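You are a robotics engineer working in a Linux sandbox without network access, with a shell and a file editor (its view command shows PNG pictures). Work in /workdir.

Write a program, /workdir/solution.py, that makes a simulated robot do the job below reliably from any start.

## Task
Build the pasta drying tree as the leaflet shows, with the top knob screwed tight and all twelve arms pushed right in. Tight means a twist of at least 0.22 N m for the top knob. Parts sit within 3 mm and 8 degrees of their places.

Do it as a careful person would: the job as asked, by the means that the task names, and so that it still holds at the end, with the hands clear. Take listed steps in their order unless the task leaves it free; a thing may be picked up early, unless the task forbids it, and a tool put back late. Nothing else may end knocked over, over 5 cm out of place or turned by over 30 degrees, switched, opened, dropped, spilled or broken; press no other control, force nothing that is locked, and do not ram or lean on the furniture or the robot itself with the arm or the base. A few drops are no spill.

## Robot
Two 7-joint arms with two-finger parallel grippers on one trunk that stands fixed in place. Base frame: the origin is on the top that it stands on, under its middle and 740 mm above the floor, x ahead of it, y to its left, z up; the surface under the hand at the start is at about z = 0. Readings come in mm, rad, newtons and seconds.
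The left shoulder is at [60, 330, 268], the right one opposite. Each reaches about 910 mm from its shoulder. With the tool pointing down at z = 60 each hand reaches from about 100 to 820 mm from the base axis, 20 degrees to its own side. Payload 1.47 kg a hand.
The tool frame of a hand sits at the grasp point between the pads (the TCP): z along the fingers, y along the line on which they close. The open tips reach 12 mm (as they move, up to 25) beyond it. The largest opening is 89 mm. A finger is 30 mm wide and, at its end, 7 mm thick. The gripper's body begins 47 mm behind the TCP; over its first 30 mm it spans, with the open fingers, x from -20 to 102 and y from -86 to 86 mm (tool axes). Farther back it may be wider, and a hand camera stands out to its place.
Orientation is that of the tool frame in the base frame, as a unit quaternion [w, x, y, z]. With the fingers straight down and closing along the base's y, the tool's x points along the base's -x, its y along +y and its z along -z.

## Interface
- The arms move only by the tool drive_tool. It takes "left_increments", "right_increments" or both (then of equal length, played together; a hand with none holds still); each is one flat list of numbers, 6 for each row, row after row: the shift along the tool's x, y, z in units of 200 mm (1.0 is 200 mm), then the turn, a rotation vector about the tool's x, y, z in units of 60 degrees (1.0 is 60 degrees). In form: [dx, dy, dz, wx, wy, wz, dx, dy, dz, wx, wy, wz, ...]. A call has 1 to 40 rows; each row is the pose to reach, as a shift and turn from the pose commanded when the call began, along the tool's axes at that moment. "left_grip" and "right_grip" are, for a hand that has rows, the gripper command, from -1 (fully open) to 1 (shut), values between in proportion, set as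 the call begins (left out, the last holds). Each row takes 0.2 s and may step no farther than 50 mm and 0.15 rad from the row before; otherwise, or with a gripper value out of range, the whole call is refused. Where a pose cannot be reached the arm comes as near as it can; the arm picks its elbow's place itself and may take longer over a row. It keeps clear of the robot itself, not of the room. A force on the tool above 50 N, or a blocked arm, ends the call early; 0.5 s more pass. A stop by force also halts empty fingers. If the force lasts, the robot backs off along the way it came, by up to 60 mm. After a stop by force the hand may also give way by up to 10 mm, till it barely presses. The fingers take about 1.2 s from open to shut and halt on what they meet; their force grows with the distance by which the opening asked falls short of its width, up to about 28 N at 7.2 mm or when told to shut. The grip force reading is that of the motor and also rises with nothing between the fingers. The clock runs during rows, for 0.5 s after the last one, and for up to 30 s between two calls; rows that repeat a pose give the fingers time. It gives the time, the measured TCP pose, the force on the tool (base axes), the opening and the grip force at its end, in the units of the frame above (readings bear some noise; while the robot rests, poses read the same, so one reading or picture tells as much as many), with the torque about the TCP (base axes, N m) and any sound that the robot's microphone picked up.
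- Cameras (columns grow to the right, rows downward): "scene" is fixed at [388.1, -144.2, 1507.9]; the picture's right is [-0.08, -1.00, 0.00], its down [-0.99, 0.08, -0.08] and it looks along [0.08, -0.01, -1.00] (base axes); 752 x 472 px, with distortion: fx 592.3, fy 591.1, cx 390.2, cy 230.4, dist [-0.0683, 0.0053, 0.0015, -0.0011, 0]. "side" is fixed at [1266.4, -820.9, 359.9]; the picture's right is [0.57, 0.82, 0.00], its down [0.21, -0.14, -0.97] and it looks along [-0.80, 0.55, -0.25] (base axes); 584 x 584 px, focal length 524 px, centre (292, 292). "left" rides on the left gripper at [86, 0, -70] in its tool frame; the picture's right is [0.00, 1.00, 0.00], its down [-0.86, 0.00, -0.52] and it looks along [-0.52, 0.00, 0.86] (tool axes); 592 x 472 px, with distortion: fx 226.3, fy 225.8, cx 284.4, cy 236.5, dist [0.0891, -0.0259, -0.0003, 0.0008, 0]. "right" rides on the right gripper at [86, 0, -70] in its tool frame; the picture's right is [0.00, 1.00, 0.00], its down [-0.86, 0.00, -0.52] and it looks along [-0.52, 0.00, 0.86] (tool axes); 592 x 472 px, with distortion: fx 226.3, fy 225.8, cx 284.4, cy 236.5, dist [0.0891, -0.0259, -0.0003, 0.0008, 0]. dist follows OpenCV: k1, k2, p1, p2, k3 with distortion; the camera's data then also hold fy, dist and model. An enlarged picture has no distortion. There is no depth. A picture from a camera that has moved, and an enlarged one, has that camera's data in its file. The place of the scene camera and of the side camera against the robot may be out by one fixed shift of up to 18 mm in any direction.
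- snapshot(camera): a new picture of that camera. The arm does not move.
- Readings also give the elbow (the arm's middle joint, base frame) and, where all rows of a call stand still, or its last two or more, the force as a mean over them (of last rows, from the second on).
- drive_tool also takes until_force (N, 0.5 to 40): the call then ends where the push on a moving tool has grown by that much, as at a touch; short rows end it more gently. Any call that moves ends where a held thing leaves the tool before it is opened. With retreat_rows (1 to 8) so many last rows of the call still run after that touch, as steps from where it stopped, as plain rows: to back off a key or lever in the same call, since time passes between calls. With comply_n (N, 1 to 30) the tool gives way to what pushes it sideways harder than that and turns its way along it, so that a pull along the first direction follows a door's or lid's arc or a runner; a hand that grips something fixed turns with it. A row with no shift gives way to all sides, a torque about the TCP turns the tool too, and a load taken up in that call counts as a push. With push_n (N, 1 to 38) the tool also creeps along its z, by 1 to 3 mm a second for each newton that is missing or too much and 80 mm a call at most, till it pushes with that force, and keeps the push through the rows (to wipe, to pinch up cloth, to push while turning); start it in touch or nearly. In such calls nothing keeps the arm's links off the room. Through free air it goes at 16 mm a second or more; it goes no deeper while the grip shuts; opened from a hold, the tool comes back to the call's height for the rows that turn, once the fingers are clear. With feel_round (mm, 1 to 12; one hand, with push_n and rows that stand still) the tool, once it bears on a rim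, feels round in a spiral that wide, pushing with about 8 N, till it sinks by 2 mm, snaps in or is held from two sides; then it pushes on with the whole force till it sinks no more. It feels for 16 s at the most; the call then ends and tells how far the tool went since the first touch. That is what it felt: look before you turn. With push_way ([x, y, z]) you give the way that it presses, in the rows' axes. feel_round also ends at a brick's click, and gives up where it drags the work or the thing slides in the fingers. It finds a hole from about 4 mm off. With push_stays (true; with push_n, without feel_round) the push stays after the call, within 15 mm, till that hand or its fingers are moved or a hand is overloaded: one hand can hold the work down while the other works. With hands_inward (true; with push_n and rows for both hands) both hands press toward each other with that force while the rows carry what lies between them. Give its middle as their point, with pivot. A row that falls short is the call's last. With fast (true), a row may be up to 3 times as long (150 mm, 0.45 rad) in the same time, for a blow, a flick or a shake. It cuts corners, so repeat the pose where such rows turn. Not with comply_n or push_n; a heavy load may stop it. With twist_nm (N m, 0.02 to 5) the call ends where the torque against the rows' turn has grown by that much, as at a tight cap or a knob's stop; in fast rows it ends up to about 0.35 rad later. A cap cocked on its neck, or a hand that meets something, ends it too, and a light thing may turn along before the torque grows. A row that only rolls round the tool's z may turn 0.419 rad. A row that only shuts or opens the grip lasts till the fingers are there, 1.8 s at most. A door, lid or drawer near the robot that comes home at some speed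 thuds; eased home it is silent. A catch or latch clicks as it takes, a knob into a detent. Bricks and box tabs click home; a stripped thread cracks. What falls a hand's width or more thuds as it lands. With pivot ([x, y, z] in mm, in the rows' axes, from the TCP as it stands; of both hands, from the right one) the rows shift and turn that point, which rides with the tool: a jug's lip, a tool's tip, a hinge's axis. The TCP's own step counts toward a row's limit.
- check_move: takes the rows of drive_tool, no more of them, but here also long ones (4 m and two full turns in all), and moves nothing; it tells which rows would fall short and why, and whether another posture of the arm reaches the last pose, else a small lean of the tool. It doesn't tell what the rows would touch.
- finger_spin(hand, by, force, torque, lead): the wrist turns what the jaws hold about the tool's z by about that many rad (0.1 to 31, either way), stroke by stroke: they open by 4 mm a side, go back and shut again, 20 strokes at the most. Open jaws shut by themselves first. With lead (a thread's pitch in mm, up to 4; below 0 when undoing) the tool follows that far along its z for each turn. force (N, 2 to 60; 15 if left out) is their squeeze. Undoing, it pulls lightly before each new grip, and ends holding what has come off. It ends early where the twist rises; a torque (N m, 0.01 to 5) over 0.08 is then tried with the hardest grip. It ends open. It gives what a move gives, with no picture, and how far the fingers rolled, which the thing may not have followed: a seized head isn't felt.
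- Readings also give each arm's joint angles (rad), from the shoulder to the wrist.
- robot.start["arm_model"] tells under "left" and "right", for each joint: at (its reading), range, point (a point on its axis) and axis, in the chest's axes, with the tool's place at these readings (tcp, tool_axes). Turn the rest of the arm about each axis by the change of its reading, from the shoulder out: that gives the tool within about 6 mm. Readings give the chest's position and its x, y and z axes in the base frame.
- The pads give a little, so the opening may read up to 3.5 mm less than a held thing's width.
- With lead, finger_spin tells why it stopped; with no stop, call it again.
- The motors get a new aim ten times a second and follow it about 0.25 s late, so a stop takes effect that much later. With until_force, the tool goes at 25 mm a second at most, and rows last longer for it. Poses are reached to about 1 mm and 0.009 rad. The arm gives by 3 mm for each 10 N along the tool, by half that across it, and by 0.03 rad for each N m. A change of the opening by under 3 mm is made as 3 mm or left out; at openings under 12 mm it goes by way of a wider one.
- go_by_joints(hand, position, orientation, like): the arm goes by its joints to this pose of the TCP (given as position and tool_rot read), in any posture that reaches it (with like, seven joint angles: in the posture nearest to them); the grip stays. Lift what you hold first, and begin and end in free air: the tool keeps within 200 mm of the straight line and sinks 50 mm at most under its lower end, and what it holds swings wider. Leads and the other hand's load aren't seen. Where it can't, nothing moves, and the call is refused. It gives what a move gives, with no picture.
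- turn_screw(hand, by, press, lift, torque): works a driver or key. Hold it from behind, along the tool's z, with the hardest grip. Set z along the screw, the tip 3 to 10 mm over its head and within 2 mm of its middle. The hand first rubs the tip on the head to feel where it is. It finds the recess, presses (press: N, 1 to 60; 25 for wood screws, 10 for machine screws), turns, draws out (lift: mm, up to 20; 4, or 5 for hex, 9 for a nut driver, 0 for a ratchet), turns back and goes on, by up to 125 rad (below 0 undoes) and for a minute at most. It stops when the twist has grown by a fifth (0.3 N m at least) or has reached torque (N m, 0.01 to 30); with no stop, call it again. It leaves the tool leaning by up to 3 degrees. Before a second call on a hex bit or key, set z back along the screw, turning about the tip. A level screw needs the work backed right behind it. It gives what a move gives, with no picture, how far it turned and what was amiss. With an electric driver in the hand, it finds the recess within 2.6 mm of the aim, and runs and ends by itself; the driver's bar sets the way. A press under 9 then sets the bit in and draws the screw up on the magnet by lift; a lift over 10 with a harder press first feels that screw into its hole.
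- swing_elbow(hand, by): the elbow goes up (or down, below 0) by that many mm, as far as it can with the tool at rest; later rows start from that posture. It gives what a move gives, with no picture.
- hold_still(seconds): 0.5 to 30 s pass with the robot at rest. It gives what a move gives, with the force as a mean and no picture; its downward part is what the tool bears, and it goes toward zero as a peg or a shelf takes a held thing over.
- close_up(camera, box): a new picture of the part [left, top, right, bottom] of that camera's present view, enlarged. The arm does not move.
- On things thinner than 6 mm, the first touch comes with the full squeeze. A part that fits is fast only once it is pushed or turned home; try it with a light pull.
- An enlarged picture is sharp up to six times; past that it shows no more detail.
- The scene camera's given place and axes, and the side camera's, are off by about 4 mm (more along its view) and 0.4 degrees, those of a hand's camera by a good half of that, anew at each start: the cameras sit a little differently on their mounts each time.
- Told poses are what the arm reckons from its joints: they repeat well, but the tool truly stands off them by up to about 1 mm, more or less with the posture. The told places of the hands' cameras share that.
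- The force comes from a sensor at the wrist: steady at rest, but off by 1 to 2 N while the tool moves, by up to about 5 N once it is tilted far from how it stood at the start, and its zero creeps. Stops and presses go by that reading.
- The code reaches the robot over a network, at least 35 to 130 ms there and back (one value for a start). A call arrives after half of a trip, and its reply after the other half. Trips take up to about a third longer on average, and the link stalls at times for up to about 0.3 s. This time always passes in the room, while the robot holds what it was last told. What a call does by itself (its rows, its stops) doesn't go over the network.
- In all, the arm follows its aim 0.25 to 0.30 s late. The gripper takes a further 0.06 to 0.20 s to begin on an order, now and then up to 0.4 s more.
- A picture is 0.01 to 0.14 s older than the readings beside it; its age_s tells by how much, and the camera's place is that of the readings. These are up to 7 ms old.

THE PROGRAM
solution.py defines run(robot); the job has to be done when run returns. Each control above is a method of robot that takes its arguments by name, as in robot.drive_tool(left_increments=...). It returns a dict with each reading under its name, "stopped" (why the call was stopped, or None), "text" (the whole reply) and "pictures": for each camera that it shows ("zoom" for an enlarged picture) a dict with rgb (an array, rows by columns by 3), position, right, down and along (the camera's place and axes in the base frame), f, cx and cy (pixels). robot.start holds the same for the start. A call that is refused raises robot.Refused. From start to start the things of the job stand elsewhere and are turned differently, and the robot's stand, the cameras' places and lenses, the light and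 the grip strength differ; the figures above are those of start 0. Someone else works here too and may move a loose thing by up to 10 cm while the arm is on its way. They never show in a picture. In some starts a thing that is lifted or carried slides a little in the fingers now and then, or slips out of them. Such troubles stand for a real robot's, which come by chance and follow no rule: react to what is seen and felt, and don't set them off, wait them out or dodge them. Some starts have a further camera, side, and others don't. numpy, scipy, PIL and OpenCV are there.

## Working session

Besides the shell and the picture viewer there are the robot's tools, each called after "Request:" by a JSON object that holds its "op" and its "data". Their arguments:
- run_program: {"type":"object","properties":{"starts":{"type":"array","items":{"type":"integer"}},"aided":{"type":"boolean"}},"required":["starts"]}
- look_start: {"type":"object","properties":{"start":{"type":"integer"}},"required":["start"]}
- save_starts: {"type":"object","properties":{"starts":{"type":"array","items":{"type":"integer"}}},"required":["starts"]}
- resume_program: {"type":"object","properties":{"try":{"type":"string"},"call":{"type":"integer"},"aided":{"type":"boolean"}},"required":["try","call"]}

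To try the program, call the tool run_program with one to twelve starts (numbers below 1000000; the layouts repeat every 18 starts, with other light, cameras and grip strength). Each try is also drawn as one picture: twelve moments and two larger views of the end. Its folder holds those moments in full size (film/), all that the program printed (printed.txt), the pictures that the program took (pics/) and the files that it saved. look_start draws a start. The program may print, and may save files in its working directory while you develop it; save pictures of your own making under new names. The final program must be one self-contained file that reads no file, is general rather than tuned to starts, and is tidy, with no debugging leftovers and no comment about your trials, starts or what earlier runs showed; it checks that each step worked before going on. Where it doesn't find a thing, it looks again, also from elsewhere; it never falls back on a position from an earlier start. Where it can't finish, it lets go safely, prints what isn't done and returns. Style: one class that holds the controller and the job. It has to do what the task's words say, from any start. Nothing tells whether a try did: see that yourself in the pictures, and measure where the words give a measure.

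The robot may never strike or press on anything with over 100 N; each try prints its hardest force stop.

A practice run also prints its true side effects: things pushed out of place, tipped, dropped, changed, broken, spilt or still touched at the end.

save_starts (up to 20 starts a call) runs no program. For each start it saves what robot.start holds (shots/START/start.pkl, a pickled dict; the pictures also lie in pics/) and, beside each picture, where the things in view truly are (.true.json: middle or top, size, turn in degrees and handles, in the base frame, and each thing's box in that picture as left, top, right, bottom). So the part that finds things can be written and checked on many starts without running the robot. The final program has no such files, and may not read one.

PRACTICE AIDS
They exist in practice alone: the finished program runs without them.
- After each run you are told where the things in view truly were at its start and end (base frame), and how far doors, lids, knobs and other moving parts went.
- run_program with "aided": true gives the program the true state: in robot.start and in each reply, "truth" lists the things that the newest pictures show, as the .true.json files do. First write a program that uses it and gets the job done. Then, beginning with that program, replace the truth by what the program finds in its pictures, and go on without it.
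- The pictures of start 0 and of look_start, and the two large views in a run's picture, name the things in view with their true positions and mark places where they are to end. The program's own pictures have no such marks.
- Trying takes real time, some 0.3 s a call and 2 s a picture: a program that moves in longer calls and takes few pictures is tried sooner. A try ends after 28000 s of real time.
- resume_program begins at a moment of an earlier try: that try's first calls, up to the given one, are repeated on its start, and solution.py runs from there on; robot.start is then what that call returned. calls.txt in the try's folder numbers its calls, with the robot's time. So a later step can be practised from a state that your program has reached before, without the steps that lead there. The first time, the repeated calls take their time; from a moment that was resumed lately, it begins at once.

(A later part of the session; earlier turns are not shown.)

```bash
cd /workdir; wc -l src/*; cat tmp/ed.py; cat src/a_head.py
```

```text
    38 src/a_head.py
   168 src/b_geom.py
    63 src/b_parts.py
   157 src/c_find.py
    81 src/c_room.py
   146 src/c_vision.py
   346 src/d_robot.py
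   234 src/e_see.py
   482 src/f_job.py
   330 src/g_arms.py
    68 src/h_main.py
    31 src/t_survey.py
    85 src/z_dev.py
  2229 total
def sub(f,a,b):
    f='/workdir/src/'+f.replace('.py','')+'.py'; s=open(f).read(); assert s.count(a)==1,(f,s.count(a),a); open(f,'w').write(s.replace(a,b))
def method(f,name,new):
    """replaces a def (method or function) by new text"""
    import re
    f='/workdir/src/'+f.replace('.py','')+'.py'; s=open(f).read()
    m=re.search(r'^( *)def '+name+r'\(',s,re.M); assert m,name
    e=re.compile(r'\n\n+(?='+(' {0,%d}'%len(m[1]))+r'\S)').search(s,m.end())
    end=e.start()+1 if e else len(s)
    new=new.strip('\n')
    if new: s=s[:m.start()]+new+'\n'+s[end:]
    else: s=s[:m.start()-1]+s[end:]
    open(f,'w').write(s)
"""Builds the pasta drying tree with two arms, guided by the hand cameras.

Lengths are in mm, forces in N; a pose is a 4 x 4 matrix in the base frame.
A part's frame has its origin at the end that leads when it is fitted, and z along its axis.
"""
from functools import partial
from itertools import product

import cv2
import numpy as np
from scipy import ndimage
from scipy.spatial.transform import Rotation

HANDS = ('left', 'right')
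OTHER = {'left': 'right', 'right': 'left'}
DEG = np.pi / 180
UP = np.array([0., 0., 1.])
FLOOR = -740.

# The arms: the left one mirrors the right one. The joints turn about z and y in turn.
MIRROR = {'left': np.array([-1., 1, -1, 1, -1, 1, -1]), 'right': np.ones(7)}
SHOULDER = {'left': np.array([60., 330, 268]), 'right': np.array([60., -330, 268])}
LINKS = np.array([[0, 0, 0], [0, 0, 0], [0, 0, 0], [52.5, 0, 293], [-77.5, 0, 342.5], [0, 0, 0], [-76, 0, 97],
                  [0, 0, 149.9]])
LOWEST = np.array([-3.054, -2.024, -3.054, -0.052, -3.054, -1.658, -3.054])
HIGHEST = np.array([3.054, 2.059, 3.054, 3.159, 3.054, 3.106, 3.054])
# Balls that cover an arm: link, x, y, z, radius. Link 7 is the tool.
ARM_BALLS = np.array([
    (0, 0, 0, -220, 62), (0, 0, 0, -150, 56), (0, 0, 0, -75, 56), (0, 0, 0, 0, 62), (1, 0, 80, 0, 64),
    (1, 0, 75, 70, 60), (1, 0, 35, 130, 60), (2, 0, 0, 190, 55), (2, 25, 0, 245, 58), (3, 0, 0, 0, 60),
    (3, 0, -80, 0, 60), (3, -40, -75, 60, 56), (3, -72, -35, 115, 56), (3, -77, 0, 170, 48), (4, 0, -25, -120, 46),
    (4, 0, -65, -65, 42), (4, 0, -65, 0, 48), (5, 0, 0, 0, 54), (5, -40, 0, 0, 52), (5, -76, 0, 0, 52),
    (5, -76, 0, 50, 48), (7, 0, 0, -150, 46), (7, 0, 0, -112, 46), (7, 0, 20, -75, 32), (7, 0, -20, -75, 32),
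    (7, -36, 0, -92, 28), (7, 88, 0, -74, 22), (7, 55, 0, -95, 16)], float)
# Capsules are rows of two ends and a radius.
MAST = np.array([(0, 0, 0, 0, 0, 36, 51), (0, 0, 40, 0, 0, 70, 43), (66, 16, 87, -66, 16, 87, 15), (66, -16, 87, -66, -16, 87, 15),
                 (-82, 0, 90, -82, 0, 94, 38), (-8, 0, 100, -125, 0, 600, 23), (-125, 0, 600, -100, 0, 790, 40)], float)
MAP_CORNER, MAP_CELL, MAP_SHAPE = np.array([-600., -1100, 0]), 10., (175, 205, 75)
```

```bash
cd /workdir; cat src/b_parts.py src/c_find.py
```

```text
def hole_frame(hole):
    """The frame of an arm's hole on the tree's axis, with z pointing outward. Odd holes are in the lower hub."""
    return level(UP * (223 if hole % 2 else 271), heading(hole * 30 * DEG))


def pair(hole):
    """The two opposite holes that the hands work on together."""
    return {'left': (hole + 6) % 12, 'right': hole}


def rod_grip(along, above, lean):
    """The tool's pose on a rod: over its y side, leaning so that fingers and camera face its leading end."""
    return shift(0, above, along) @ turn(x=90 * DEG + lean) @ turn(z=-90 * DEG)


# Solids are coaxial: low end, high end, radius, fillet, is it a hexagon. Holes: frame, radius, is it a hexagon.
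ARM_HOLES = [(hole_frame(hole) @ shift(z=28.9), 5.95, False) for hole in range(12)]
SHAPES = dict(
    foot=dict(solids=[(0, 18, 84.9, 1.4, False), (18, 44, 18.95, 1.6, False)],
              holes=[(shift(z=44), 8.1, True), (shift(62, 0, 44), 5.3, False)]),
    post=dict(solids=[(0, 25, 7.8, 2, True), (25, 190.4, 14.05, 1.2, False), (190.5, 265, 7, 1.2, True),
                      (265, 275, 3.8, 1, False)]),
    wand=dict(solids=[(0, 148.5, 4.8, 1.1, False), (148.5, 180, 7.9, 2.7, False)]),
    **{name: dict(solids=[(0, 28, 29, 2, False)],
                  holes=[(shift(z=28.1), 7.16, True)] + [(shift(z=-z) @ T, *rest) for T, *rest in ARM_HOLES[odd::2]])
       for name, z, odd in (('cherry', 209, 1), ('walnut', 257, 0))},
    spacer=dict(solids=[(0, 20, 16, 1, False)], holes=[(shift(z=20), 8.5, False)]),
    knob=dict(solids=[(0, 16, 12.9, .4, False), (16, 30.3, 17.75, 1.1, False)]),
    arm=dict(solids=[(0, 150, 6, 1, False)]))
# The places of the trunk's parts in the foot's frame, in the leaflet's order.
SEATS = dict(post=shift(z=19), wand=shift(62, 0, 18), cherry=shift(z=209), spacer=shift(z=237), walnut=shift(z=257),
             knob=shift(z=285))
CUP = dict(solids=[(0, 26.2, 9.3, .1, False)])
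# Edges of the open fingers, and the hand camera's usual place, in the tool frame.
FINGER = np.array([[(11.9, 53.2, 14.3), (11.8, 49, 14.2)], [(11.8, 54.5, 12.2), (11.8, 54.6, -1.3)],
                   [(11.9, 55.5, -5.4), (11.9, 55.7, -23.5)], [(10.4, 44.4, 10.1), (-6.9, 44.4, 10)],
                   [(-12.9, 44.2, 4.6), (-13, 44.2, -22.6)]])
FINGERS = dict(lines=np.vstack([FINGER, FINGER * [1, -1, 1]]))
CAMERA = shift(86, 0, -70) @ turn(y=-31.27 * DEG) @ turn(z=90 * DEG)
RODS = ('post', 'wand', 'arm')
# How each part stands out: weights for lightness, redness and blueness; the contrast; heights of what is spotted;
# how far from its middle or axis the two colours are taken; the least share of its edges that must show.
LOOKS = dict(foot=((.3, -1, 1), .45, [10], (64, 102), .65), cherry=((0, 1, 0), .3, [14], (20, 39), .62),
             wand=((0, 1, 0), .22, [20.5, 7], (0, 11), .62), post=((1, 0, 0), .25, [30.2, 14], (0, 20), .68),
             walnut=((-.6, -.5, 1), .35, [14], (20, 39), .72), arm=((1, 0, 0), .22, [22, 6], (0, 11), .74),
             spacer=((-1, 0, 0), .7, [20], (3, 12), .73), knob=((-.6, -.5, 1), .35, [18], (11, 26), .8))
MAP = np.stack(np.meshgrid(*(MAP_CORNER[i] + MAP_CELL * np.arange(MAP_SHAPE[i]) for i in (0, 1)), 0., indexing='ij'), -1)[:, :, 0]
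ARM_GRIP = rod_grip(100, 12, 30 * DEG)
END_PUSH = rod_grip(168, 6, 8 * DEG)  # the narrow side of the shut fingers bears on the arm's outer end
END_FOR_END = shift(z=150) @ turn(y=np.pi)
FACINGS = np.arange(-165, -14, 15) * DEG  # directions from the tree's axis to the right hand
PITCH = 1.25  # of the knob's thread
HOME = 13.  # from the tree's axis to the inner end of an arm that is right in
RIM = 29.  # from the tree's axis to the mouths of the holes
# Where an arm's tip is tried, across and up from where the camera shows its hole.
TAPS = [(0, 0), (0, 2.3), (0, -2.3), (2, 1.2), (-2, 1.2), (0, 4.6), (2, -1.2), (-2, -1.2), (2, 3.5), (-2, 3.5), (0, -4.6),
        (2, -3.5), (-2, -3.5), (0, 6.9), (4, 0), (-4, 0)]
WIND_UP = 8 * DEG  # how far the trunk's joints twist before the foot turns along
# What the fingers take hold of: its width, their opening before, and the TCP's height on a standing part.
GRIPS = dict(foot=(37.6, 56, 42), post=(28, 46, None), wand=(10, 26, None), cherry=(58, 74, 35), spacer=(32, 48, 28),
             walnut=(58, 74, 30), knob=(35.5, 51, 36), arm=(12, 24, None))


def tint(picture, points):
    """Lightness, redness and blueness at some points, as logarithms."""
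    red, green, blue = np.moveaxis(sample(picture['log'], pixels(picture, points)), -1, 0)
    return np.stack([green, red - green, blue - green], -1)


def top_view(picture, middle, radius, height):
    """The tints of a level square in cells of 2 mm, which cells are seen well, and the cells' places."""
    span = np.arange(-radius, radius, 2.)
    places = np.stack([*np.meshgrid(middle[0] + span, middle[1] + span, indexing='ij'), np.full((len(span),) * 2, height)], -1)
    coarse = places[2::4, 2::4]
    seen = in_sight(picture, coarse) & (unit(coarse - picture['eye'][:3, 3])[..., 2] < -.62)
    return tint(picture, places), cv2.resize(np.uint8(seen), (len(span),) * 2, interpolation=cv2.INTER_NEAREST) > 0, places


def peaks(score, least, apart):
    """The highest local maxima of an array, highest first."""
    tops = np.argwhere((score > least) & (score == ndimage.maximum_filter(score, apart)))
    return sorted(map(tuple, tops), key=lambda index: -score[index])[:24]


def spot_rods(feature, seen, width, length, beside):
    """Cells and headings of the bars that stand out to both sides all along their length."""
    size, side = feature.shape[::-1], round(beside / 2)
    best, headings = np.zeros(feature.shape), np.zeros(feature.shape)
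    for degrees in range(0, 180, 4):
        M = cv2.getRotationMatrix2D((size[0] / 2, size[1] / 2), 90 - degrees, 1)
        turned = cv2.warpAffine(np.float32(np.dstack([feature, seen])), M, size)
        inner, outer = (cv2.blur(turned[..., 0], (7, n)) for n in (int(width / 8) * 2 + 1, 1))
        ridge = inner - np.maximum(np.roll(outer, side, 0), np.roll(outer, -side, 0))
        score = cv2.blur(np.tanh(1.5 * ridge) * turned[..., 1], (int(length / 4) * 2 + 1, 1))
        score = cv2.warpAffine(score, M, size, flags=cv2.WARP_INVERSE_MAP | cv2.INTER_LINEAR)
        headings[score > best] = degrees * DEG
        best = np.maximum(best, score)
    return [(cell, headings[cell]) for cell in peaks(ndimage.gaussian_filter(best, .7), .4, 9)]


def spot_discs(feature, seen, radii):
    """Cells in the middle of the discs that stand out nearly all round."""
    smooth = cv2.GaussianBlur(feature, (0, 0), .7 + radii[0] / 16)
    inner, outer = (np.array([np.roll(smooth, np.rint(heading(k * 30 * DEG)[:2] * r / 2).astype(int), (0, 1))
                              for k in range(12)]) for r in radii)
    return [(cell, 0.) for cell in peaks(np.sort(inner - outer, 0)[1:7].mean(0) * seen, .4, int(radii[1]))]


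def bulk(name):
    """The two ends and the radius of a part's largest piece."""
    return max(SHAPES[name]['solids'], key=lambda solid: (solid[1] - solid[0]) * solid[2] ** 2)[:3]


def length(name):
    return SHAPES[name]['solids'][-1][1]


def middle(name, T):
    return put(T, UP * length(name) / 2)



def short_of(name, T, distance):
    """The tool's pose on its way to take a part at T: rods are neared from above, other parts along the fingers.

    A hand that leans far for an arm comes in at a slant, which keeps it under the arms of the tree."""
    back = 1 if name not in RODS else .65 * (name == 'arm' and T[2, 2] > -.8)
    return shift(z=(1 - back) * distance) @ T @ shift(z=-back * distance)


def capsule(name, T):
    """A capsule that roughly covers a part."""
    return np.r_[put(T, [4 * UP, (length(name) - 4) * UP]).ravel(), max(solid[2] for solid in SHAPES[name]['solids'])]


def envelope(tree, hubs):
    """Capsules for the whole trunk and for the circles on which the arms of so many hubs end."""
    rims = [put(tree, rim(158, False, 12)[0] + z * UP) for z in (223, 271)[:hubs]]
    return np.vstack([capsule(name, tree @ SEATS[name]) for name in SEATS]
                     + [np.c_[ring, np.roll(ring, 1, 0), np.full(12, 8)] for ring in rims])


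def in_the_way(part, sites):
    """Tells whether a loose part lies too near to each of some sites for the foot."""
    return capsule_gaps(sites, capsule(*part[:2])[None] * (1, 1, 0, 1, 1, 0, 1)) < 105


def cover(name):
    """Balls that cover a part, as rows of centre and radius."""
    if name == 'foot':
        return np.c_[rim(70, False, 18)[0] + 9 * UP, np.full(18, 17)]
    return np.array([(0, 0, z, radius + 2) for low, high, radius, _, _ in SHAPES[name]['solids']
                     for z in np.linspace(low, high, int((high - low) / max(radius, 10)) + 3)[1:-1]])


def lying(name, T, x):
    """Moves a part on the table: across and along, about the vertical and, where x goes on, by height and pitch."""
    x, half = np.r_[x, 0, 0], shift(z=length(name) / 2)
    about = turn(y=x[2]) @ turn(x=x[4]) if name in RODS else turn(z=x[2])
    return shift(*(x[0] * T[:3, 0] + x[1] * np.cross(T[:3, 0], UP) + x[3] * UP)) @ T @ half @ about @ inv(half)


def looks_like(picture, name, T, ends=False):
    """Tells whether a part's colour differs from its surroundings as it should, with wood all round."""
    weights, contrast, _, radii, _ = LOOKS[name]
    low, high, radius = bulk(name)
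    if name in RODS:
        high = length(name) if name == 'wand' else high
        rings = [np.linspace((x, 0, low + 4), (x, 0, high - 4), 36) for x in (0, radii[1], -radii[1])]
    else:
        rings = [rim(r, False, 36)[0] + UP * high for r in radii]
    far = rim(length(name) / 2 + 20 if name in RODS else radius + 22, False, 36)[0]
    points = np.array([put(T, ring) for ring in rings] + [far + middle(name, T)])
    tints, seen = tint(picture, points), in_sight(picture, points)
    shown = seen[:-1].all(0)
    if shown.mean() < .4 or not seen[-1].any() or np.percentile((tints[-1] @ (0, 1, -1))[seen[-1]], 65) < .25:
        return False
    if name in RODS and np.median((tints[0] @ (0, 1, -1))[shown]) < .25:
        return False
    step = ((tints[0] - tints[1:-1]) @ weights).mean(0)[shown] / contrast
    return np.percentile(step, 40) > .55 and (not ends or min(step[:3].mean(), step[-3:].mean()) > .2)


def find_parts(picture, names, centre, radius):
    """Lists name, pose and certainty of the loose parts that a picture shows, around a point."""
    tints, seen, places = top_view(picture, centre, radius, 20.)
    eye, found = picture['eye'][:3, 3], []
    for name in (name for name in LOOKS if name in names):
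        weights, contrast, heights, radii, least = LOOKS[name]
        low, high, size = bulk(name)
        feature = np.float32(tints @ weights) / contrast
        spots = spot_rods(feature, seen, 2 * size, high - low, radii[1]) if name in RODS else spot_discs(feature, seen, radii)
        for cell, angle in spots:
            if found and capsule_gaps(places[cell][None], np.array([capsule(*f[:2]) for f in found])) < 4:
                continue
            guesses = []
            for height in heights:
                at = eye + (places[cell] - eye) * (eye[2] - height) / (eye[2] - 20)
                ways = (1,) if name == 'arm' else (1, -1)
                guesses += [level(at, way * heading(angle)) @ shift(z=-(low + high) / 2) for way in ways
                            ] if name in RODS else [shift(*at[:2])]
            if name == 'foot':
                ring = put(guesses[0], rim(62, False, 72)[0] + 36 * UP)
                yellow = ndimage.uniform_filter1d(-tint(picture, ring[None])[0, :, 2], 3, mode='wrap')
                guesses = [guesses[0] @ turn(z=(np.argmax(yellow) + .5) * 5 * DEG)]
            fits = []
            for guess in (guess for guess in guesses if looks_like(picture, name, guess)):
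                sigma = [2.2, 7, .04] if name in RODS else [5, 5, .05 if name == 'foot' else .3]
                x, share = fit(lambda x: [(SHAPES[name], lying(name, guess, x), picture)], sigma)
                T = lying(name, guess, x)
                fits += [(share[0], T)] * bool(looks_like(picture, name, T, name in RODS))
            share, T = max(fits, key=lambda f: f[0], default=(0, None))
            if share > least:
                around = outline(SHAPES[name], put(inv(T), eye))[0]
                shown = in_sight(picture, put(T, np.vstack([around, UP * [[-8], [length(name) + 8]]]))).mean()
                if shown > (.999 if name in RODS + ('foot',) else .6):
                    found.append((name, T, share - .6 * (1 - shown)))
    return found
```

```bash
cd /workdir; cat src/e_see.py
```

```text
    # ----- seeing

    def picture(self, hand, points=None):
        """A picture by a hand's camera: a whole one, or one enlarged around some points."""
        if points is None:
            picture = self.lens[hand] = self.call('snapshot', camera=hand)['pictures'][hand]
        else:
            at = pixels(dict(self.lens[hand], eye=self.tool(hand) @ self.mount[hand]), points)
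            size = np.array(self.lens[hand]['rgb'].shape[1::-1])
            half = np.clip(np.ptp(at, axis=0) / 2 + 14, 42, size / 2)
            centre = np.clip((at.max(0) + at.min(0)) / 2, half, size - half)
            box = np.rint(np.r_[centre - half, centre + half]).tolist()
            picture = self.call('close_up', camera=hand, box=box)['pictures']['zoom']
        half, tip = self.opening(hand) / 2, fingertip(self.opening(hand))
        fingers = np.array([(x, side * y, z, r) for side in (1, -1) for x, y, z, r in
                            [(x, half + 7, tip - back, 8.5) for x in (-7, 7) for back in range(4, 46, 6)]
                            + [(0, half + 18, tip - 52, 20), (0, half / 2 + 46, -48, 22)]])
        fingers[:, :3] = put(self.tool(hand), fingers[:, :3])
        arms = [self.as_capsules(h, self.joints(h))[:21 if h == hand else None, 3:] for h in HANDS]
        return dict(picture, eye=self.tool(hand) @ self.mount.get(hand, CAMERA), blockers=np.vstack([fingers, beads(MAST), *arms]),
                    log=np.log(cv2.GaussianBlur(np.float32(picture['rgb']), (0, 0), .7) + 25))

    def calibrate(self, hand):
        """Finds the camera's place on the hand from where it shows the open fingers."""
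        pictures = [dict(self.picture(hand), eye=CAMERA, blockers=np.zeros((0, 4)))]
        x, share = fit(lambda x: [(FINGERS, shift(*x), picture) for picture in pictures], [2.5] * 3)
        self.log('calibrate', hand, x, share)  #D
        self.mount[hand] = shift(*-x) @ CAMERA
        if share.mean() < .7:
            self.rise([hand], 40)
            raise RuntimeError(f'the {hand} camera does not show the fingers clearly')

    def chart(self, hand, end):
        """Takes two pictures, here and at the pose end, and adds what they show to the map of the room."""
        first = self.picture(hand)
        self.move({hand: end})
        if np.linalg.norm(self.tool(hand)[:3, 3] - end[:3, 3]) < 30:
            points = stereo(first, self.picture(hand))[::2]
            if self.tree is not None:
                points = points[np.linalg.norm((points - self.tree[:3, 3])[:, :2], axis=1) > 210]
            self.cloud = np.vstack([self.cloud, points])
        for h in HANDS:
            for x, y, _, radius in np.vstack([self.as_capsules(h, self.joints(h))[8:, 3:], np.r_[SHOULDER[h], 130]]):
                self.known |= np.hypot(MAP[..., 0] - x, MAP[..., 1] - y) < radius + 15
        self.update_map()

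    def update_map(self):
        heights = height_map(self.cloud, self.known)
        self.room = MAP_CELL * ndimage.distance_transform_edt(heights[..., None] <= np.arange(MAP_SHAPE[2]) * MAP_CELL)
        self.table = hull(level_cells(self.cloud, 0, 12, 1)) & (heights == 0) & (MAP[..., 0] > -250)

    def take_up_view(self, target, need):
        """Brings a hand's camera high over a place, to see much of what is needed. Returns the hand and its two poses."""
        wanted = (need > .1 * need.max()) & (np.linalg.norm(MAP - target, axis=2) < 160)
        blockers, options = np.vstack([beads(MAST), beads(self.standing())]), []
        for hand in (hand for hand in HANDS if not self.held[hand]):
            inward = unit((SHOULDER[hand] + (350, 0, 0) - target) * (1, 1, 0))
            for aside, height in ((0, 600), (130, 560), (260, 520)):
                eye = target + aside * inward + height * UP
                hidden = need[wanted] @ ~unblocked(eye, MAP[wanted], blockers) / (need[wanted].sum() + 1e-9)
                for side in self.random.random() + np.arange(8) * 45 * DEG:
                    T = turn(*np.cross(-UP, unit(target - eye))) @ downward((0, 0, 0), side, 13 * DEG)
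                    T = shift(*(eye - put(T, CAMERA[:3, 3]))) @ T
                    poses = [T @ shift(y=-90), T]
                    options.append((self.effort(hand, poses, floors=[330] * 2) + aside / 110 + 6 * hidden, hand, eye, poses))
        for hand in sorted(HANDS, key=lambda h: min([option[0] for option in options if option[1] == h], default=np.inf)):
            cost, _, eye, poses = min((option for option in options if option[1] == hand), key=lambda option: option[0],
                                      default=(np.inf,) * 4)
            self.log('glance', target, hand, cost)  #D
            if cost < np.inf:
                cone = [np.r_[target, target + (eye - target) * part, radius] for part, radius in ((.3, 200), (.9, 60))]
                if self.try_reach(hand, poses, cone, floors=[330] * 2):
                    return hand, poses
        return None, None

    def glance(self, need):
        """Looks down on the place where a look is needed most, and notes the parts and the bare table there."""
        blurred = ndimage.gaussian_filter(need, 11)
        target = MAP[np.unravel_index(np.argmax(blurred), need.shape)]
        hand, poses = self.take_up_view(target, need)
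        self.unseen[np.linalg.norm(MAP - target, axis=2) < 130] *= .4
        if not hand:
            return
        if self.opening(hand) < 85:
            self.grip([hand], 90)
        self.chart(hand, poses[1])
        corners = [(x, y, 100) for x in (-72, 72) for y in (-95, 8)]
        picture = self.picture(hand, put(self.tool(hand) @ self.mount[hand], corners))
        picture['blockers'] = np.vstack([picture['blockers'], beads(self.standing())])
        names = [name for name in LOOKS if name not in self.fitted and (name != 'foot' or self.tree is None)]
        found = find_parts(picture, names, target, 420)
        self.log('  found', [(name, round(share, 2)) for name, _, share in found])  #D
        for name, T, share in found:
            resting = [0, .5, 1] if self.setbacks < 2 else [.5]
            if self.table[cells_under(put(T, np.outer(resting, UP) * length(name)))].all():
                self.note(name, T, share - .5 * (1 - unit(picture['eye'][:3, 3] - middle(name, T))[2]))
        seen = in_sight(picture, MAP) & (unit(MAP - picture['eye'][:3, 3])[..., 2] < -.75)
        self.unseen *= 1 - .9 * ndimage.uniform_filter(np.float32(ndimage.binary_erosion(seen, iterations=4)), 9)
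        if (seen & self.table).sum() > 100:
            self.bare = np.where(seen, (self.bare + np.where(plain_cells(picture, seen & self.table), 1, -1)).clip(-2, 2), self.bare)

    def note(self, name, T, certainty):
        """Keeps a part in mind, unless a surer sighting contradicts it."""
        def clashes(other, S, _):
            if other == name != 'arm':
                return True
            core = np.linspace(*put(T, np.outer([.25, .75], UP) * length(name)), 9)
            return np.median(capsule_gaps(core * (1, 1, 0), capsule(other, S)[None] * (1, 1, 0, 1, 1, 0, 1))) < 9

        certainty -= .2 * sum(name == other and np.linalg.norm(at - middle(name, T)) < 15 for other, at in self.phantoms)
        rivals = [part for part in self.loose if clashes(*part)]
        if all(part[2] <= certainty for part in rivals):
            self.forget(*rivals)
            self.loose.append((name, T, certainty))

    def forget(self, *parts):
        self.loose = [part for part in self.loose if not any(part is gone for gone in parts)]

    def suspect(self, place, radius):
        """Makes the next search begin around a place."""
        self.unseen = np.maximum(self.unseen, .2 + 40 * (np.linalg.norm((MAP - place)[..., :2], axis=2) < radius))

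    def search(self, wanted, looks, sure=0.):
        """Looks over the table till as many of each part are known as wanted; tells whether they are.

        It looks first near the other parts, and where something lies that is not accounted for."""
        within = np.min([np.linalg.norm((MAP - SHOULDER[hand])[..., :2], axis=2) for hand in HANDS], 0)
        within = (within < 800) & (within > 110) & (capsule_gaps(MAP, MAST[:1]) > 10)
        for look in range(looks + 1):
            if all(sum(part[0] == name and part[2] > sure for part in self.loose) >= n for name, n in wanted.items()):
                return True
            if look < looks:
                known = np.vstack([self.standing(), *(capsule(*part[:2]) for part in self.loose if part[2] > sure), MAST[0]])
                gaps = capsule_gaps(MAP, known * (1, 1, 0, 1, 1, 0, 1))
                chance = (.1 + np.exp(-(gaps / 280) ** 2)) * np.where((self.bare > 0) | (gaps < 12), .1, 1)
                self.glance(self.unseen * chance * self.table * within)
        return False

    def find(self, name):
        if not (self.search({name: 1}, 5, .55) or self.search({name: 1}, 4)):
            raise RuntimeError(f'the {name} is nowhere to be seen')
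        return next(part for part in self.loose if part[0] == name)

    def measure(self, hand, part):
        """Looks closely at a loose part under the hand and returns what is now known of it."""
        def fitted(guess, sigma):
            x, share = fit(lambda x: [(SHAPES[name], lying(name, guess, x), picture)], sigma)
            T = lying(name, guess, x)
            return share[0] - .4 * (not looks_like(picture, name, T, name in RODS)), T

        name, T, _ = part
        around = [rim(bulk(name)[2] + 8, False, 8)[0] + z * UP for z in (-8, length(name) + 8)]
        picture = self.picture(hand, put(T, np.vstack(around)))
        if name in RODS:
            resting = [level(middle(name, T) * (1, 1, 0) + z * UP, T[:3, 2] * (1, 1, 0)) @ shift(z=-length(name) / 2)
                       for z in LOOKS[name][2]]
            resting += [guess @ shift(z=sum(bulk(name)[:2])) @ turn(y=np.pi) for guess in resting if name != 'arm']
            fits = [fitted(guess, [6, 6, .04]) for guess in resting]
            leaning = max((fitted(guess, [4, 4, .03, 5, .05]) for _, guess in fits), key=lambda f: f[0])
            fits += [leaning] * int(leaning[0] > max(f[0] for f in fits) + .08)
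        else:
            fits = [fitted(T, [6, 6, .06] if name == 'foot' else [6, 6, .3, 1.2])]
        share, T = max(fits, key=lambda f: f[0])
        self.log('measure', name, middle(name, T), np.degrees([bearing(T[:3, 2 * (name in RODS)]), T[2, 2] * (name in RODS)]), [round(f[0], 2) for f in fits], name in RODS and (round(leaning[0], 2), middle(name, leaning[1])[2].round(1), np.degrees(leaning[1][2, 2]).round(1)), looks_like(picture, name, T, name in RODS))  #D
        self.draw(picture, [(SHAPES[name], T)])  #D
        self.forget(part)
        if share <= .6:
            self.suspect(middle(name, part[1]), 130)
            self.phantoms.append((name, middle(name, part[1])))
            raise RuntimeError(f'the {name} is not where it was')
        self.note(name, T, 2.)
        return self.loose[-1]

    def still_holds(self, hand):
        """Makes sure that the fingers still hold their part."""
        name = self.held[hand][0]
        if abs(self.opening(hand) - GRIPS[name][0]) > 4:
            self.held[hand] = None
            self.suspect(self.tool(hand)[:3, 3], 200)
            raise RuntimeError(f'the {name} is not in the {hand} hand as it should be')

    def check_hold(self, hand, also=np.zeros((0, 3))):
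        """Measures how the part sits in the fingers, from a picture that also shows some points. Returns the picture."""
        def fitted(sigma, search=True, start=0):
            def moved(x):
                return nudge(np.r_[(start + x)[:5], 0]) @ hold @ turn(z=x[5])

            x, share = fit(lambda x: [(SHAPES[name], tool @ moved(x), picture)], sigma, search)
            return share[0] - .06 * np.any(start), moved(x)

        self.still_holds(hand)
        name, hold = self.held[hand]
        near = np.vstack([rim(bulk(name)[2] + 3, False, 8)[0] + z * UP for z in (-3, min(length(name), 40))])
        picture, tool = self.picture(hand, np.vstack([put(self.tool(hand) @ hold, near), also])), self.tool(hand)
        firm, wide = fitted([.5, .3, .5, .004, .003, .08]), np.array([4, .6, 4, .015, .06, .1])
        fits = [fitted(wide, False), fitted(wide)]
        while len(fits) < 8 and max(share for share, _ in fits + [firm]) < .8:
            fits.append(fitted(wide, start=self.random.normal(0, 1.8 * wide)))
        slid = max(fits, key=lambda f: f[0])
        # A rod's distance from the camera shows only faintly, so it takes clear signs that it has slid.
        needed = .15 if name in RODS and np.linalg.norm((slid[1] - firm[1])[:3, 3]) < 3 else .04 if name in RODS else -.03
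        self.held[hand] = name, (slid if slid[0] > firm[0] + needed else firm)[1]
        self.log('  hold', hand, name, firm[0], slid[0], offset(slid[1] @ inv(hold)) * np.repeat([1, 57.3], 3), 'tip', (slid[1] - hold)[:3, 3], 'SLID' * bool(slid[0] > firm[0] + needed))  #D
        self.draw(picture, [(SHAPES[name], tool @ self.held[hand][1])])  #D
        return picture

    def locate(self, hand, picture, shapes, frame, sigma):
        """Corrects a frame by a picture of the shapes that stand in it; sigma is for its shift and its turn.

        Returns it with the share of the first shape's edges that were found."""
        load = [(SHAPES[self.held[hand][0]], self.tool(hand) @ self.held[hand][1], picture)] if self.held[hand] else []

        def scene(x):
            return [(shape, frame @ nudge(x) @ T, picture) for shape, T in shapes] + load

        x, share = fit(scene, sigma)
        if share[0] < .8:
            wide = fit(scene, np.multiply(sigma, [3, 3, 1, 1, 1, 2.5]))
            x, share = wide if wide[1].sum() > share.sum() + .08 else (x, share)
        self.log('  locate', hand, x[:3], np.degrees(x[3:]), share)  #D
        self.draw(picture, [entry[:2] for entry in scene(x)])  #D
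        if share[0] < .45:
            if not self.fitted:
                self.suspect(self.tree[:3, 3], 130)
                self.tree = None
            raise RuntimeError('the tree does not look as it should')
        return frame @ shift(*x[:3]) @ turn(z=x[5]), share[0]

    def stack(self, above, holes=()):
        """The shape of the trunk as far as it is built, from some height up."""
        solids = [(max(low + SEATS[name][2, 3], above), high + SEATS[name][2, 3], *rest) for name in self.fitted if name != 'wand'
                  for low, high, *rest in SHAPES[name]['solids'] if high + SEATS[name][2, 3] > above]
        return dict(solids=solids, holes=[ARM_HOLES[hole] for hole in holes])
```

```bash
cd /workdir; cat src/f_job.py | head -260
```

```text
    # ----- taking and putting down

    def grips(self, name, T, awkward):
        """Poses of the tool in a loose part's frame; awkward ones serve only to bring the part to a better place."""
        if name not in RODS:
            return [downward(UP * (GRIPS[name][2] - 12 + 7 * np.sin(lean)), side * 30 * DEG, lean) @ shift(z=-12)
                    for lean in np.array((0, 25, 45) if awkward else (0,)) * DEG for side in range(12)
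                    if name != 'foot' or side % 6 in (0, 1, 5)]
        along, above = dict(post=(120, 8), wand=(95, 16), arm=(75, None))[name]
        if awkward:
            spots, leans = ((75, 123, 27), (0, 25, 45, 58)) if name == 'arm' else ((along,), (0, 25, 45))
            tip, radius = fingertip(GRIPS[name][0]), bulk(name)[2]
            return [shift(z=spot) @ turn(y=flip) @ rod_grip(0, tip * np.cos(lean) + 12 * np.sin(lean) - below, lean)
                    for spot in spots for below in [np.clip(put(T, spot * UP)[2] + 1, radius + 1, radius + 3)]
                    for lean in np.array(leans) * DEG for flip in (0, np.pi)]
        if name == 'arm':
            return [flip @ shift(z=-11 * (self.setbacks % 2)) @ ARM_GRIP for flip in (np.eye(4), END_FOR_END)]
        return [rod_grip(along, max(above, 27 - middle(name, T)[2]), lean * DEG) for lean in (40, 30, 50)]

    def best_grip(self, hand, part, awkward, things=None):
        """The cost of the best way in which a hand can take a part, and that grip."""
        name, T, _ = part
        width, best = GRIPS[name][1], (np.inf, None)
        others = [capsule(*other[:2]) for other in self.loose if other is not part] + [np.r_[[-1e4] * 6, 0]]
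        if self.tree is not None:
            others.append(np.r_[put(self.tree, [0 * UP, 20 * UP]).ravel(), bulk('foot')[2]])
        tips = [(x, side * (width / 2 + 5), fingertip(width) - 5) for x in (-9, 0, 9) for side in (1, -1)]
        for i, grip in enumerate(self.grips(name, T, awkward)):
            at = put(T @ grip, tips)
            cost = (np.clip(13 - capsule_gaps(at, np.array(others)).min(), 0, 20) / 3) ** 2
            if awkward:
                cost += 4 * (1 + (T @ grip)[2, 2]) * (1 + 3 * (name in RODS)) + 5 * (name == 'arm' and abs(grip[2, 3] - 75) > 9)
            elif name in ('post', 'wand'):
                cost += 3 * (i > 0)
            if name not in RODS:
                cost += 2 * (self.bare[cells_under(at)] <= 0).mean()
            if cost < best[0]:
                cost += self.effort(hand, [short_of(name, T @ grip, 70), T @ grip], things=things, width=width)
                best = min(best, (cost, grip), key=lambda option: option[0])
        return best

    def hover(self, hand, part, grip):
        """Brings the open hand over a part and measures that part."""
        name, T, _ = part
        above = short_of(name, T @ grip, 70)
        view = [np.r_[middle(name, T), put(above, CAMERA[:3, 3]), 70]]
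        if self.opening(hand) > GRIPS[name][1] + 20:
            self.grip([hand], GRIPS[name][1])
        self.reach(hand, [above, T @ grip], view, width=GRIPS[name][1])
        self.move({hand: above}, width=GRIPS[name][1], rest=2)
        return self.measure(hand, part)

    def straddle(self, hand, name, goal, leeway):
        """Brings the open fingers round a part; tells whether they came near enough to goal. If not, they draw back."""
        self.move({hand: short_of(name, goal, 42)})
        if not self.lower(hand, goal, 5):
            self.rise([hand], 1.5)
        there = np.linalg.norm((self.tool(hand) - goal)[:3, 3]) < leeway
        if not there:
            self.move({hand: short_of(name, goal, 42)}, rest=0)
        return there

    def take(self, hand, part, awkward):
        """Takes the part under the hand, with the grip that is nearest to the hand's pose."""
        name, T, _ = part
        goal = min((T @ grip for grip in self.grips(name, T, awkward)),
                   key=lambda G: np.linalg.norm(offset(inv(self.tool(hand)) @ short_of(name, G, 70)) * np.repeat([1, 900], 3)))
        if name not in RODS:
            goal = pose(put(goal, 12 * UP), self.tool(hand)[:3, :3]) @ shift(z=-12)
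        # A rack's rail beside a stray arm may stop the fingers; then they try farther along it.
        tries = [(goal, 6)]
        if awkward and name == 'arm':
            beside = [shift(*(spot - (inv(T) @ goal)[2, 3]) * T[:3, 2]) @ goal for spot in (107, 43, 130, 20)]
            tries += [(G, 6) for G in beside if self.is_free(hand, [short_of(name, G, 42), G])] + [(goal, 9)]
        there = any(self.straddle(hand, name, *attempt) for attempt in tries)
        if there:
            self.grip([hand], 0, 2)
        self.log('take', hand, name, offset(inv(goal) @ self.tool(hand))[:3], self.opening(hand))  #D
        self.forget(part)
        if not there or abs(self.opening(hand) - GRIPS[name][0]) > 3.5:
            self.grip([hand], GRIPS[name][1])
            self.move({hand: short_of(name, goal, 80)})
            self.suspect(middle(name, T), 130)
            self.phantoms.append((name, middle(name, T)))
            raise RuntimeError(f'the {hand} hand did not get hold of the {name}')
        if name == 'arm' and T[:3, 2] @ goal[:3, 0] > 0:
            T = T @ END_FOR_END
        hold, self.source[hand], self.passing[hand] = inv(self.tool(hand)) @ T, T, awkward and name != 'foot'
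        centre = (0, 0, np.clip(inv(hold)[2, 3], 0, length(name)))
        self.held[hand] = name, shift(y=-put(hold, centre)[1]) @ hold
        if name not in RODS:
            self.bare[np.linalg.norm(MAP - T[:3, 3], axis=2) < bulk(name)[2] + 20] = 2
        if name != 'foot':
            self.rise([hand], 12, 6)
            self.move({hand: short_of(name, self.tool(hand), 70)}, rest=0)
            self.still_holds(hand)

    def let_go(self, hand, back=0., up=75.):
        """Opens the fingers and takes them clear: back along themselves, then up."""
        self.grip([hand], GRIPS[self.held[hand][0]][1], 1)
        self.held[hand] = None
        if back:
            self.move({hand: self.tool(hand) @ shift(z=-back)}, 15, 0)
        self.rise([hand], up, 15)

    def put_away(self, hand, user, avoid=None):
        """Lays the held part where the hand named user can take it well: an arm into a rack, if one has room."""
        def way(T):
            return [shift(z=80) @ T @ inv(hold), T @ inv(hold)]

        name, hold = self.held[hand]
        options = [(15, self.source[hand])] + [(0, T) for T in self.handy_places({hand, user}, name, avoid)]
        between_rails = name == 'arm' and abs(put(inv(hold), 18 * UP)[2] - 75) < 28
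        for slot in self.slots * bool(between_rails):
            cost = self.best_grip(user, (name, slot, 0), False)[0] + self.crowding(middle(name, slot)) - 16
            options += [(cost, slot), (cost, slot @ END_FOR_END)]
        place = min(options, key=lambda option: option[0] + self.effort(hand, way(option[1])))[1]
        self.log('put_away', hand, user, name, middle(name, place))  #D
        self.reach(hand, way(place))
        self.check_hold(hand)
        goal = place @ inv(self.held[hand][1])
        self.move({hand: shift(z=30) @ goal})
        self.lower(hand, shift(z=-1.5) @ goal, 3)
        self.let_go(hand)
        self.note(name, place, 2.)
        self.slots = [T for T in self.slots if np.linalg.norm(middle('arm', T) - middle(name, place)) > 15]

    def crowding(self, places):
        """How much the tree, once it has its arms, is in the way of a hand at some places."""
        return 0. if self.tree is None else np.maximum(0, 300 - np.linalg.norm((places - self.tree[:3, 3])[..., :2], axis=-1)) / 10

    def free_room(self, ignore=()):
        """For each cell of the map, the radius of the bare table around it, if some parts were gone."""
        bare, taken = self.bare > 0, np.zeros(MAP_SHAPE[:2], bool)
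        for part in self.loose:
            gaps = capsule_gaps(MAP, capsule(*part[:2])[None] * (1, 1, 0, 1, 1, 0, 1))
            if any(part is gone for gone in ignore):
                bare |= gaps < 28
            else:
                taken |= gaps < 4
        if self.tree is not None:
            taken |= np.linalg.norm(MAP - self.tree[:3, 3] * (1, 1, 0), axis=2) < 110
        bare = ndimage.median_filter(bare & ~taken, 3) & ndimage.binary_erosion(self.table, iterations=2)
        return ndimage.distance_transform_edt(bare) * MAP_CELL

    def handy_places(self, hands, name, avoid):
        """Some poses on the bare table for a part, well within the reach of some hands."""
        free = self.free_room() > (38 if name in RODS else 52)
        if avoid is not None:
            free &= np.linalg.norm(MAP - avoid, axis=2) > (200 if name in RODS else 140)
        spots, places = MAP[free], []
        cost = np.max([np.abs(np.linalg.norm((spots - SHOULDER[hand])[:, :2], axis=1) - 420) for hand in hands], 0)
        cost += np.maximum(0, 200 - spots[:, 0]) + self.crowding(spots) * (20 if name in RODS else 5)
        for at in spots[np.argsort(cost + 80 * self.random.random(len(cost)))]:
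            for angle in np.arange(6) * 60 * DEG + self.random.random():
                T = (level(at + bulk(name)[2] * UP, heading(angle)) @ shift(z=-length(name) / 2) if name in RODS
                     else shift(*at) @ turn(z=angle))
                places += [T] * bool(free[cells_under(put(T, np.linspace(0, length(name), 9)[:, None] * UP))].all())
            if len(places) >= 24:
                break
        return places

    def holder(self, name):
        return next((hand for hand in HANDS if self.held[hand] and self.held[hand][0] == name), None)

    def best_take(self, part, awkward, later=None):
        """Cost, hand and grip of the best way to take a part; later tells each hand's cost of what follows."""
        options = [(cost + (later[hand] if later else 0), hand, grip) for hand in HANDS if not self.held[hand]
                   for cost, grip in [self.best_grip(hand, part, awkward)]]
        self.log('  takes', part[0], awkward, later, [(h, round(c, 1)) for c, h, _ in options])  #D
        return min(options, key=lambda option: option[0], default=(np.inf, None, None))

    def pick_up(self, part, awkward, later=None):
        """Takes a part with the hand that suits it best, and returns that hand."""
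        cost, hand, grip = self.best_take(part, awkward, later)
        if cost == np.inf:
            self.forget(part)
            self.suspect(middle(*part[:2]), 130)
            raise RuntimeError(f'the {part[0]} is out of reach')
        self.take(hand, self.hover(hand, part, grip), awkward)
        return hand

    # ----- the foot and the trunk

    def movable(self):
        """The parts that may be laid elsewhere to make room for the foot: those that lie flat on the table."""
        return [part for part in self.loose if part[0] not in RODS or part[0] == 'arm' and middle(*part[:2])[2] < 9]

    def choose_site(self, foot):
        """A place for the tree at which the hands can face each other, away from the shoulders and the rods."""
        def apart(point):
            return np.linalg.norm((places - point)[:, :2], axis=1)

        def beyond(value, scale):
            return (np.maximum(0, value) / scale) ** 2

        here, room = foot[1][:3, 3] * (1, 1, 0), self.free_room(self.movable())
        places, room = np.vstack([here, MAP[room > 82]]), np.r_[99, room[room > 82]]
        obstacles = sum(in_the_way(part, places) for part in self.movable() if part is not foot)
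        toil = ((apart(here) > 0) * (2.5 + apart(here) / 400 + obstacles + beyond(97 - room, 6))
                + sum(beyond(330 - apart(SHOULDER[hand]), 25) for hand in HANDS)
                + sum(np.maximum(0, 240 - apart(middle(name, T))) / {'arm': 120, 'wand': 80}.get(name, np.inf)
                      for name, T, _ in self.loose))
        x, y = places[:, 0], np.abs(places[:, 1])
        guess = toil + beyond(330 - x, 70) + beyond(x - 480, 60) + beyond(y - 230, 70)
        rated = []
        for i in np.argsort(guess):
            if len(rated) < 12 and all(np.linalg.norm(places[i] - place) > 35 for _, place in rated):
                rated.append((1.5 * self.facing_costs(places[i]).min() + toil[i], places[i]))
                self.log('site', places[i], rated[-1][0], toil[i], room[i])  #D
                if min(cost for cost, _ in rated) < guess[i] + 1:
                    break
        cost, site = min(rated, key=lambda option: option[0])
        if cost > 18 and self.setbacks < 2:
            self.suspect((300, 0, 0), 300)
            self.glance(self.unseen * self.table * (self.bare <= 0))
            raise RuntimeError('no good place for the tree is known')
        return site

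    def place_foot(self):
        """Leaves the foot where it is or, if the tree could not be built there, brings it to a better place."""
        if not self.holder('foot'):
            foot = self.find('foot')
            self.site = self.choose_site(foot)
            if np.linalg.norm(self.site[:2] - foot[1][:2, 3]) < 1:
                self.forget(foot)
                self.tree = foot[1]
                return
            for part in self.movable():
                if part is not foot and in_the_way(part, self.site[None]):
                    hand = self.pick_up(part, True)
                    self.put_away(hand, hand, self.site)
            later = {hand: min(self.effort(hand, [downward(self.site + z * UP, side) for z in (110, 45)]) for side in range(6))
                     for hand in HANDS}
            self.pick_up(self.find('foot'), True, later)
        hand = self.holder('foot')
        self.carry_foot(hand)
        T = self.tool(hand) @ self.held[hand][1]
        self.let_go(hand)
        foot = self.measure(hand, ('foot', shift(*T[:2, 3]) @ turn(z=bearing(T[:3, 0])), 1))
        if np.linalg.norm(foot[1][:3, 3] - self.site) > 15:
            raise RuntimeError('the foot did not get to its place')
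        self.forget(foot)
        self.tree = foot[1]

    def carry_foot(self, hand):
        """Carries the heavy foot to the site, upright and low over the table, and sets it down."""
        def carried(spin):
            return [shift(*place + height * UP) @ turn(z=angle) @ shift(*-here) @ self.tool(hand)
                    for place, angle in zip(way, np.linspace(0, spin, len(way)))]

        def leeway(spin):
            Q, least = self.joints(hand)[None], 1.
            for T in carried(spin)[2::3]:
                Q, there = follow(hand, Q, T)
                least = min(least, joint_room(Q).min() if there[0] else -1, Q[0, 3] - .4)
            return min(least, .5) - abs(spin) / 20

        here = (self.tool(hand) @ self.held[hand][1])[:3, 3] * (1, 1, 0)
```

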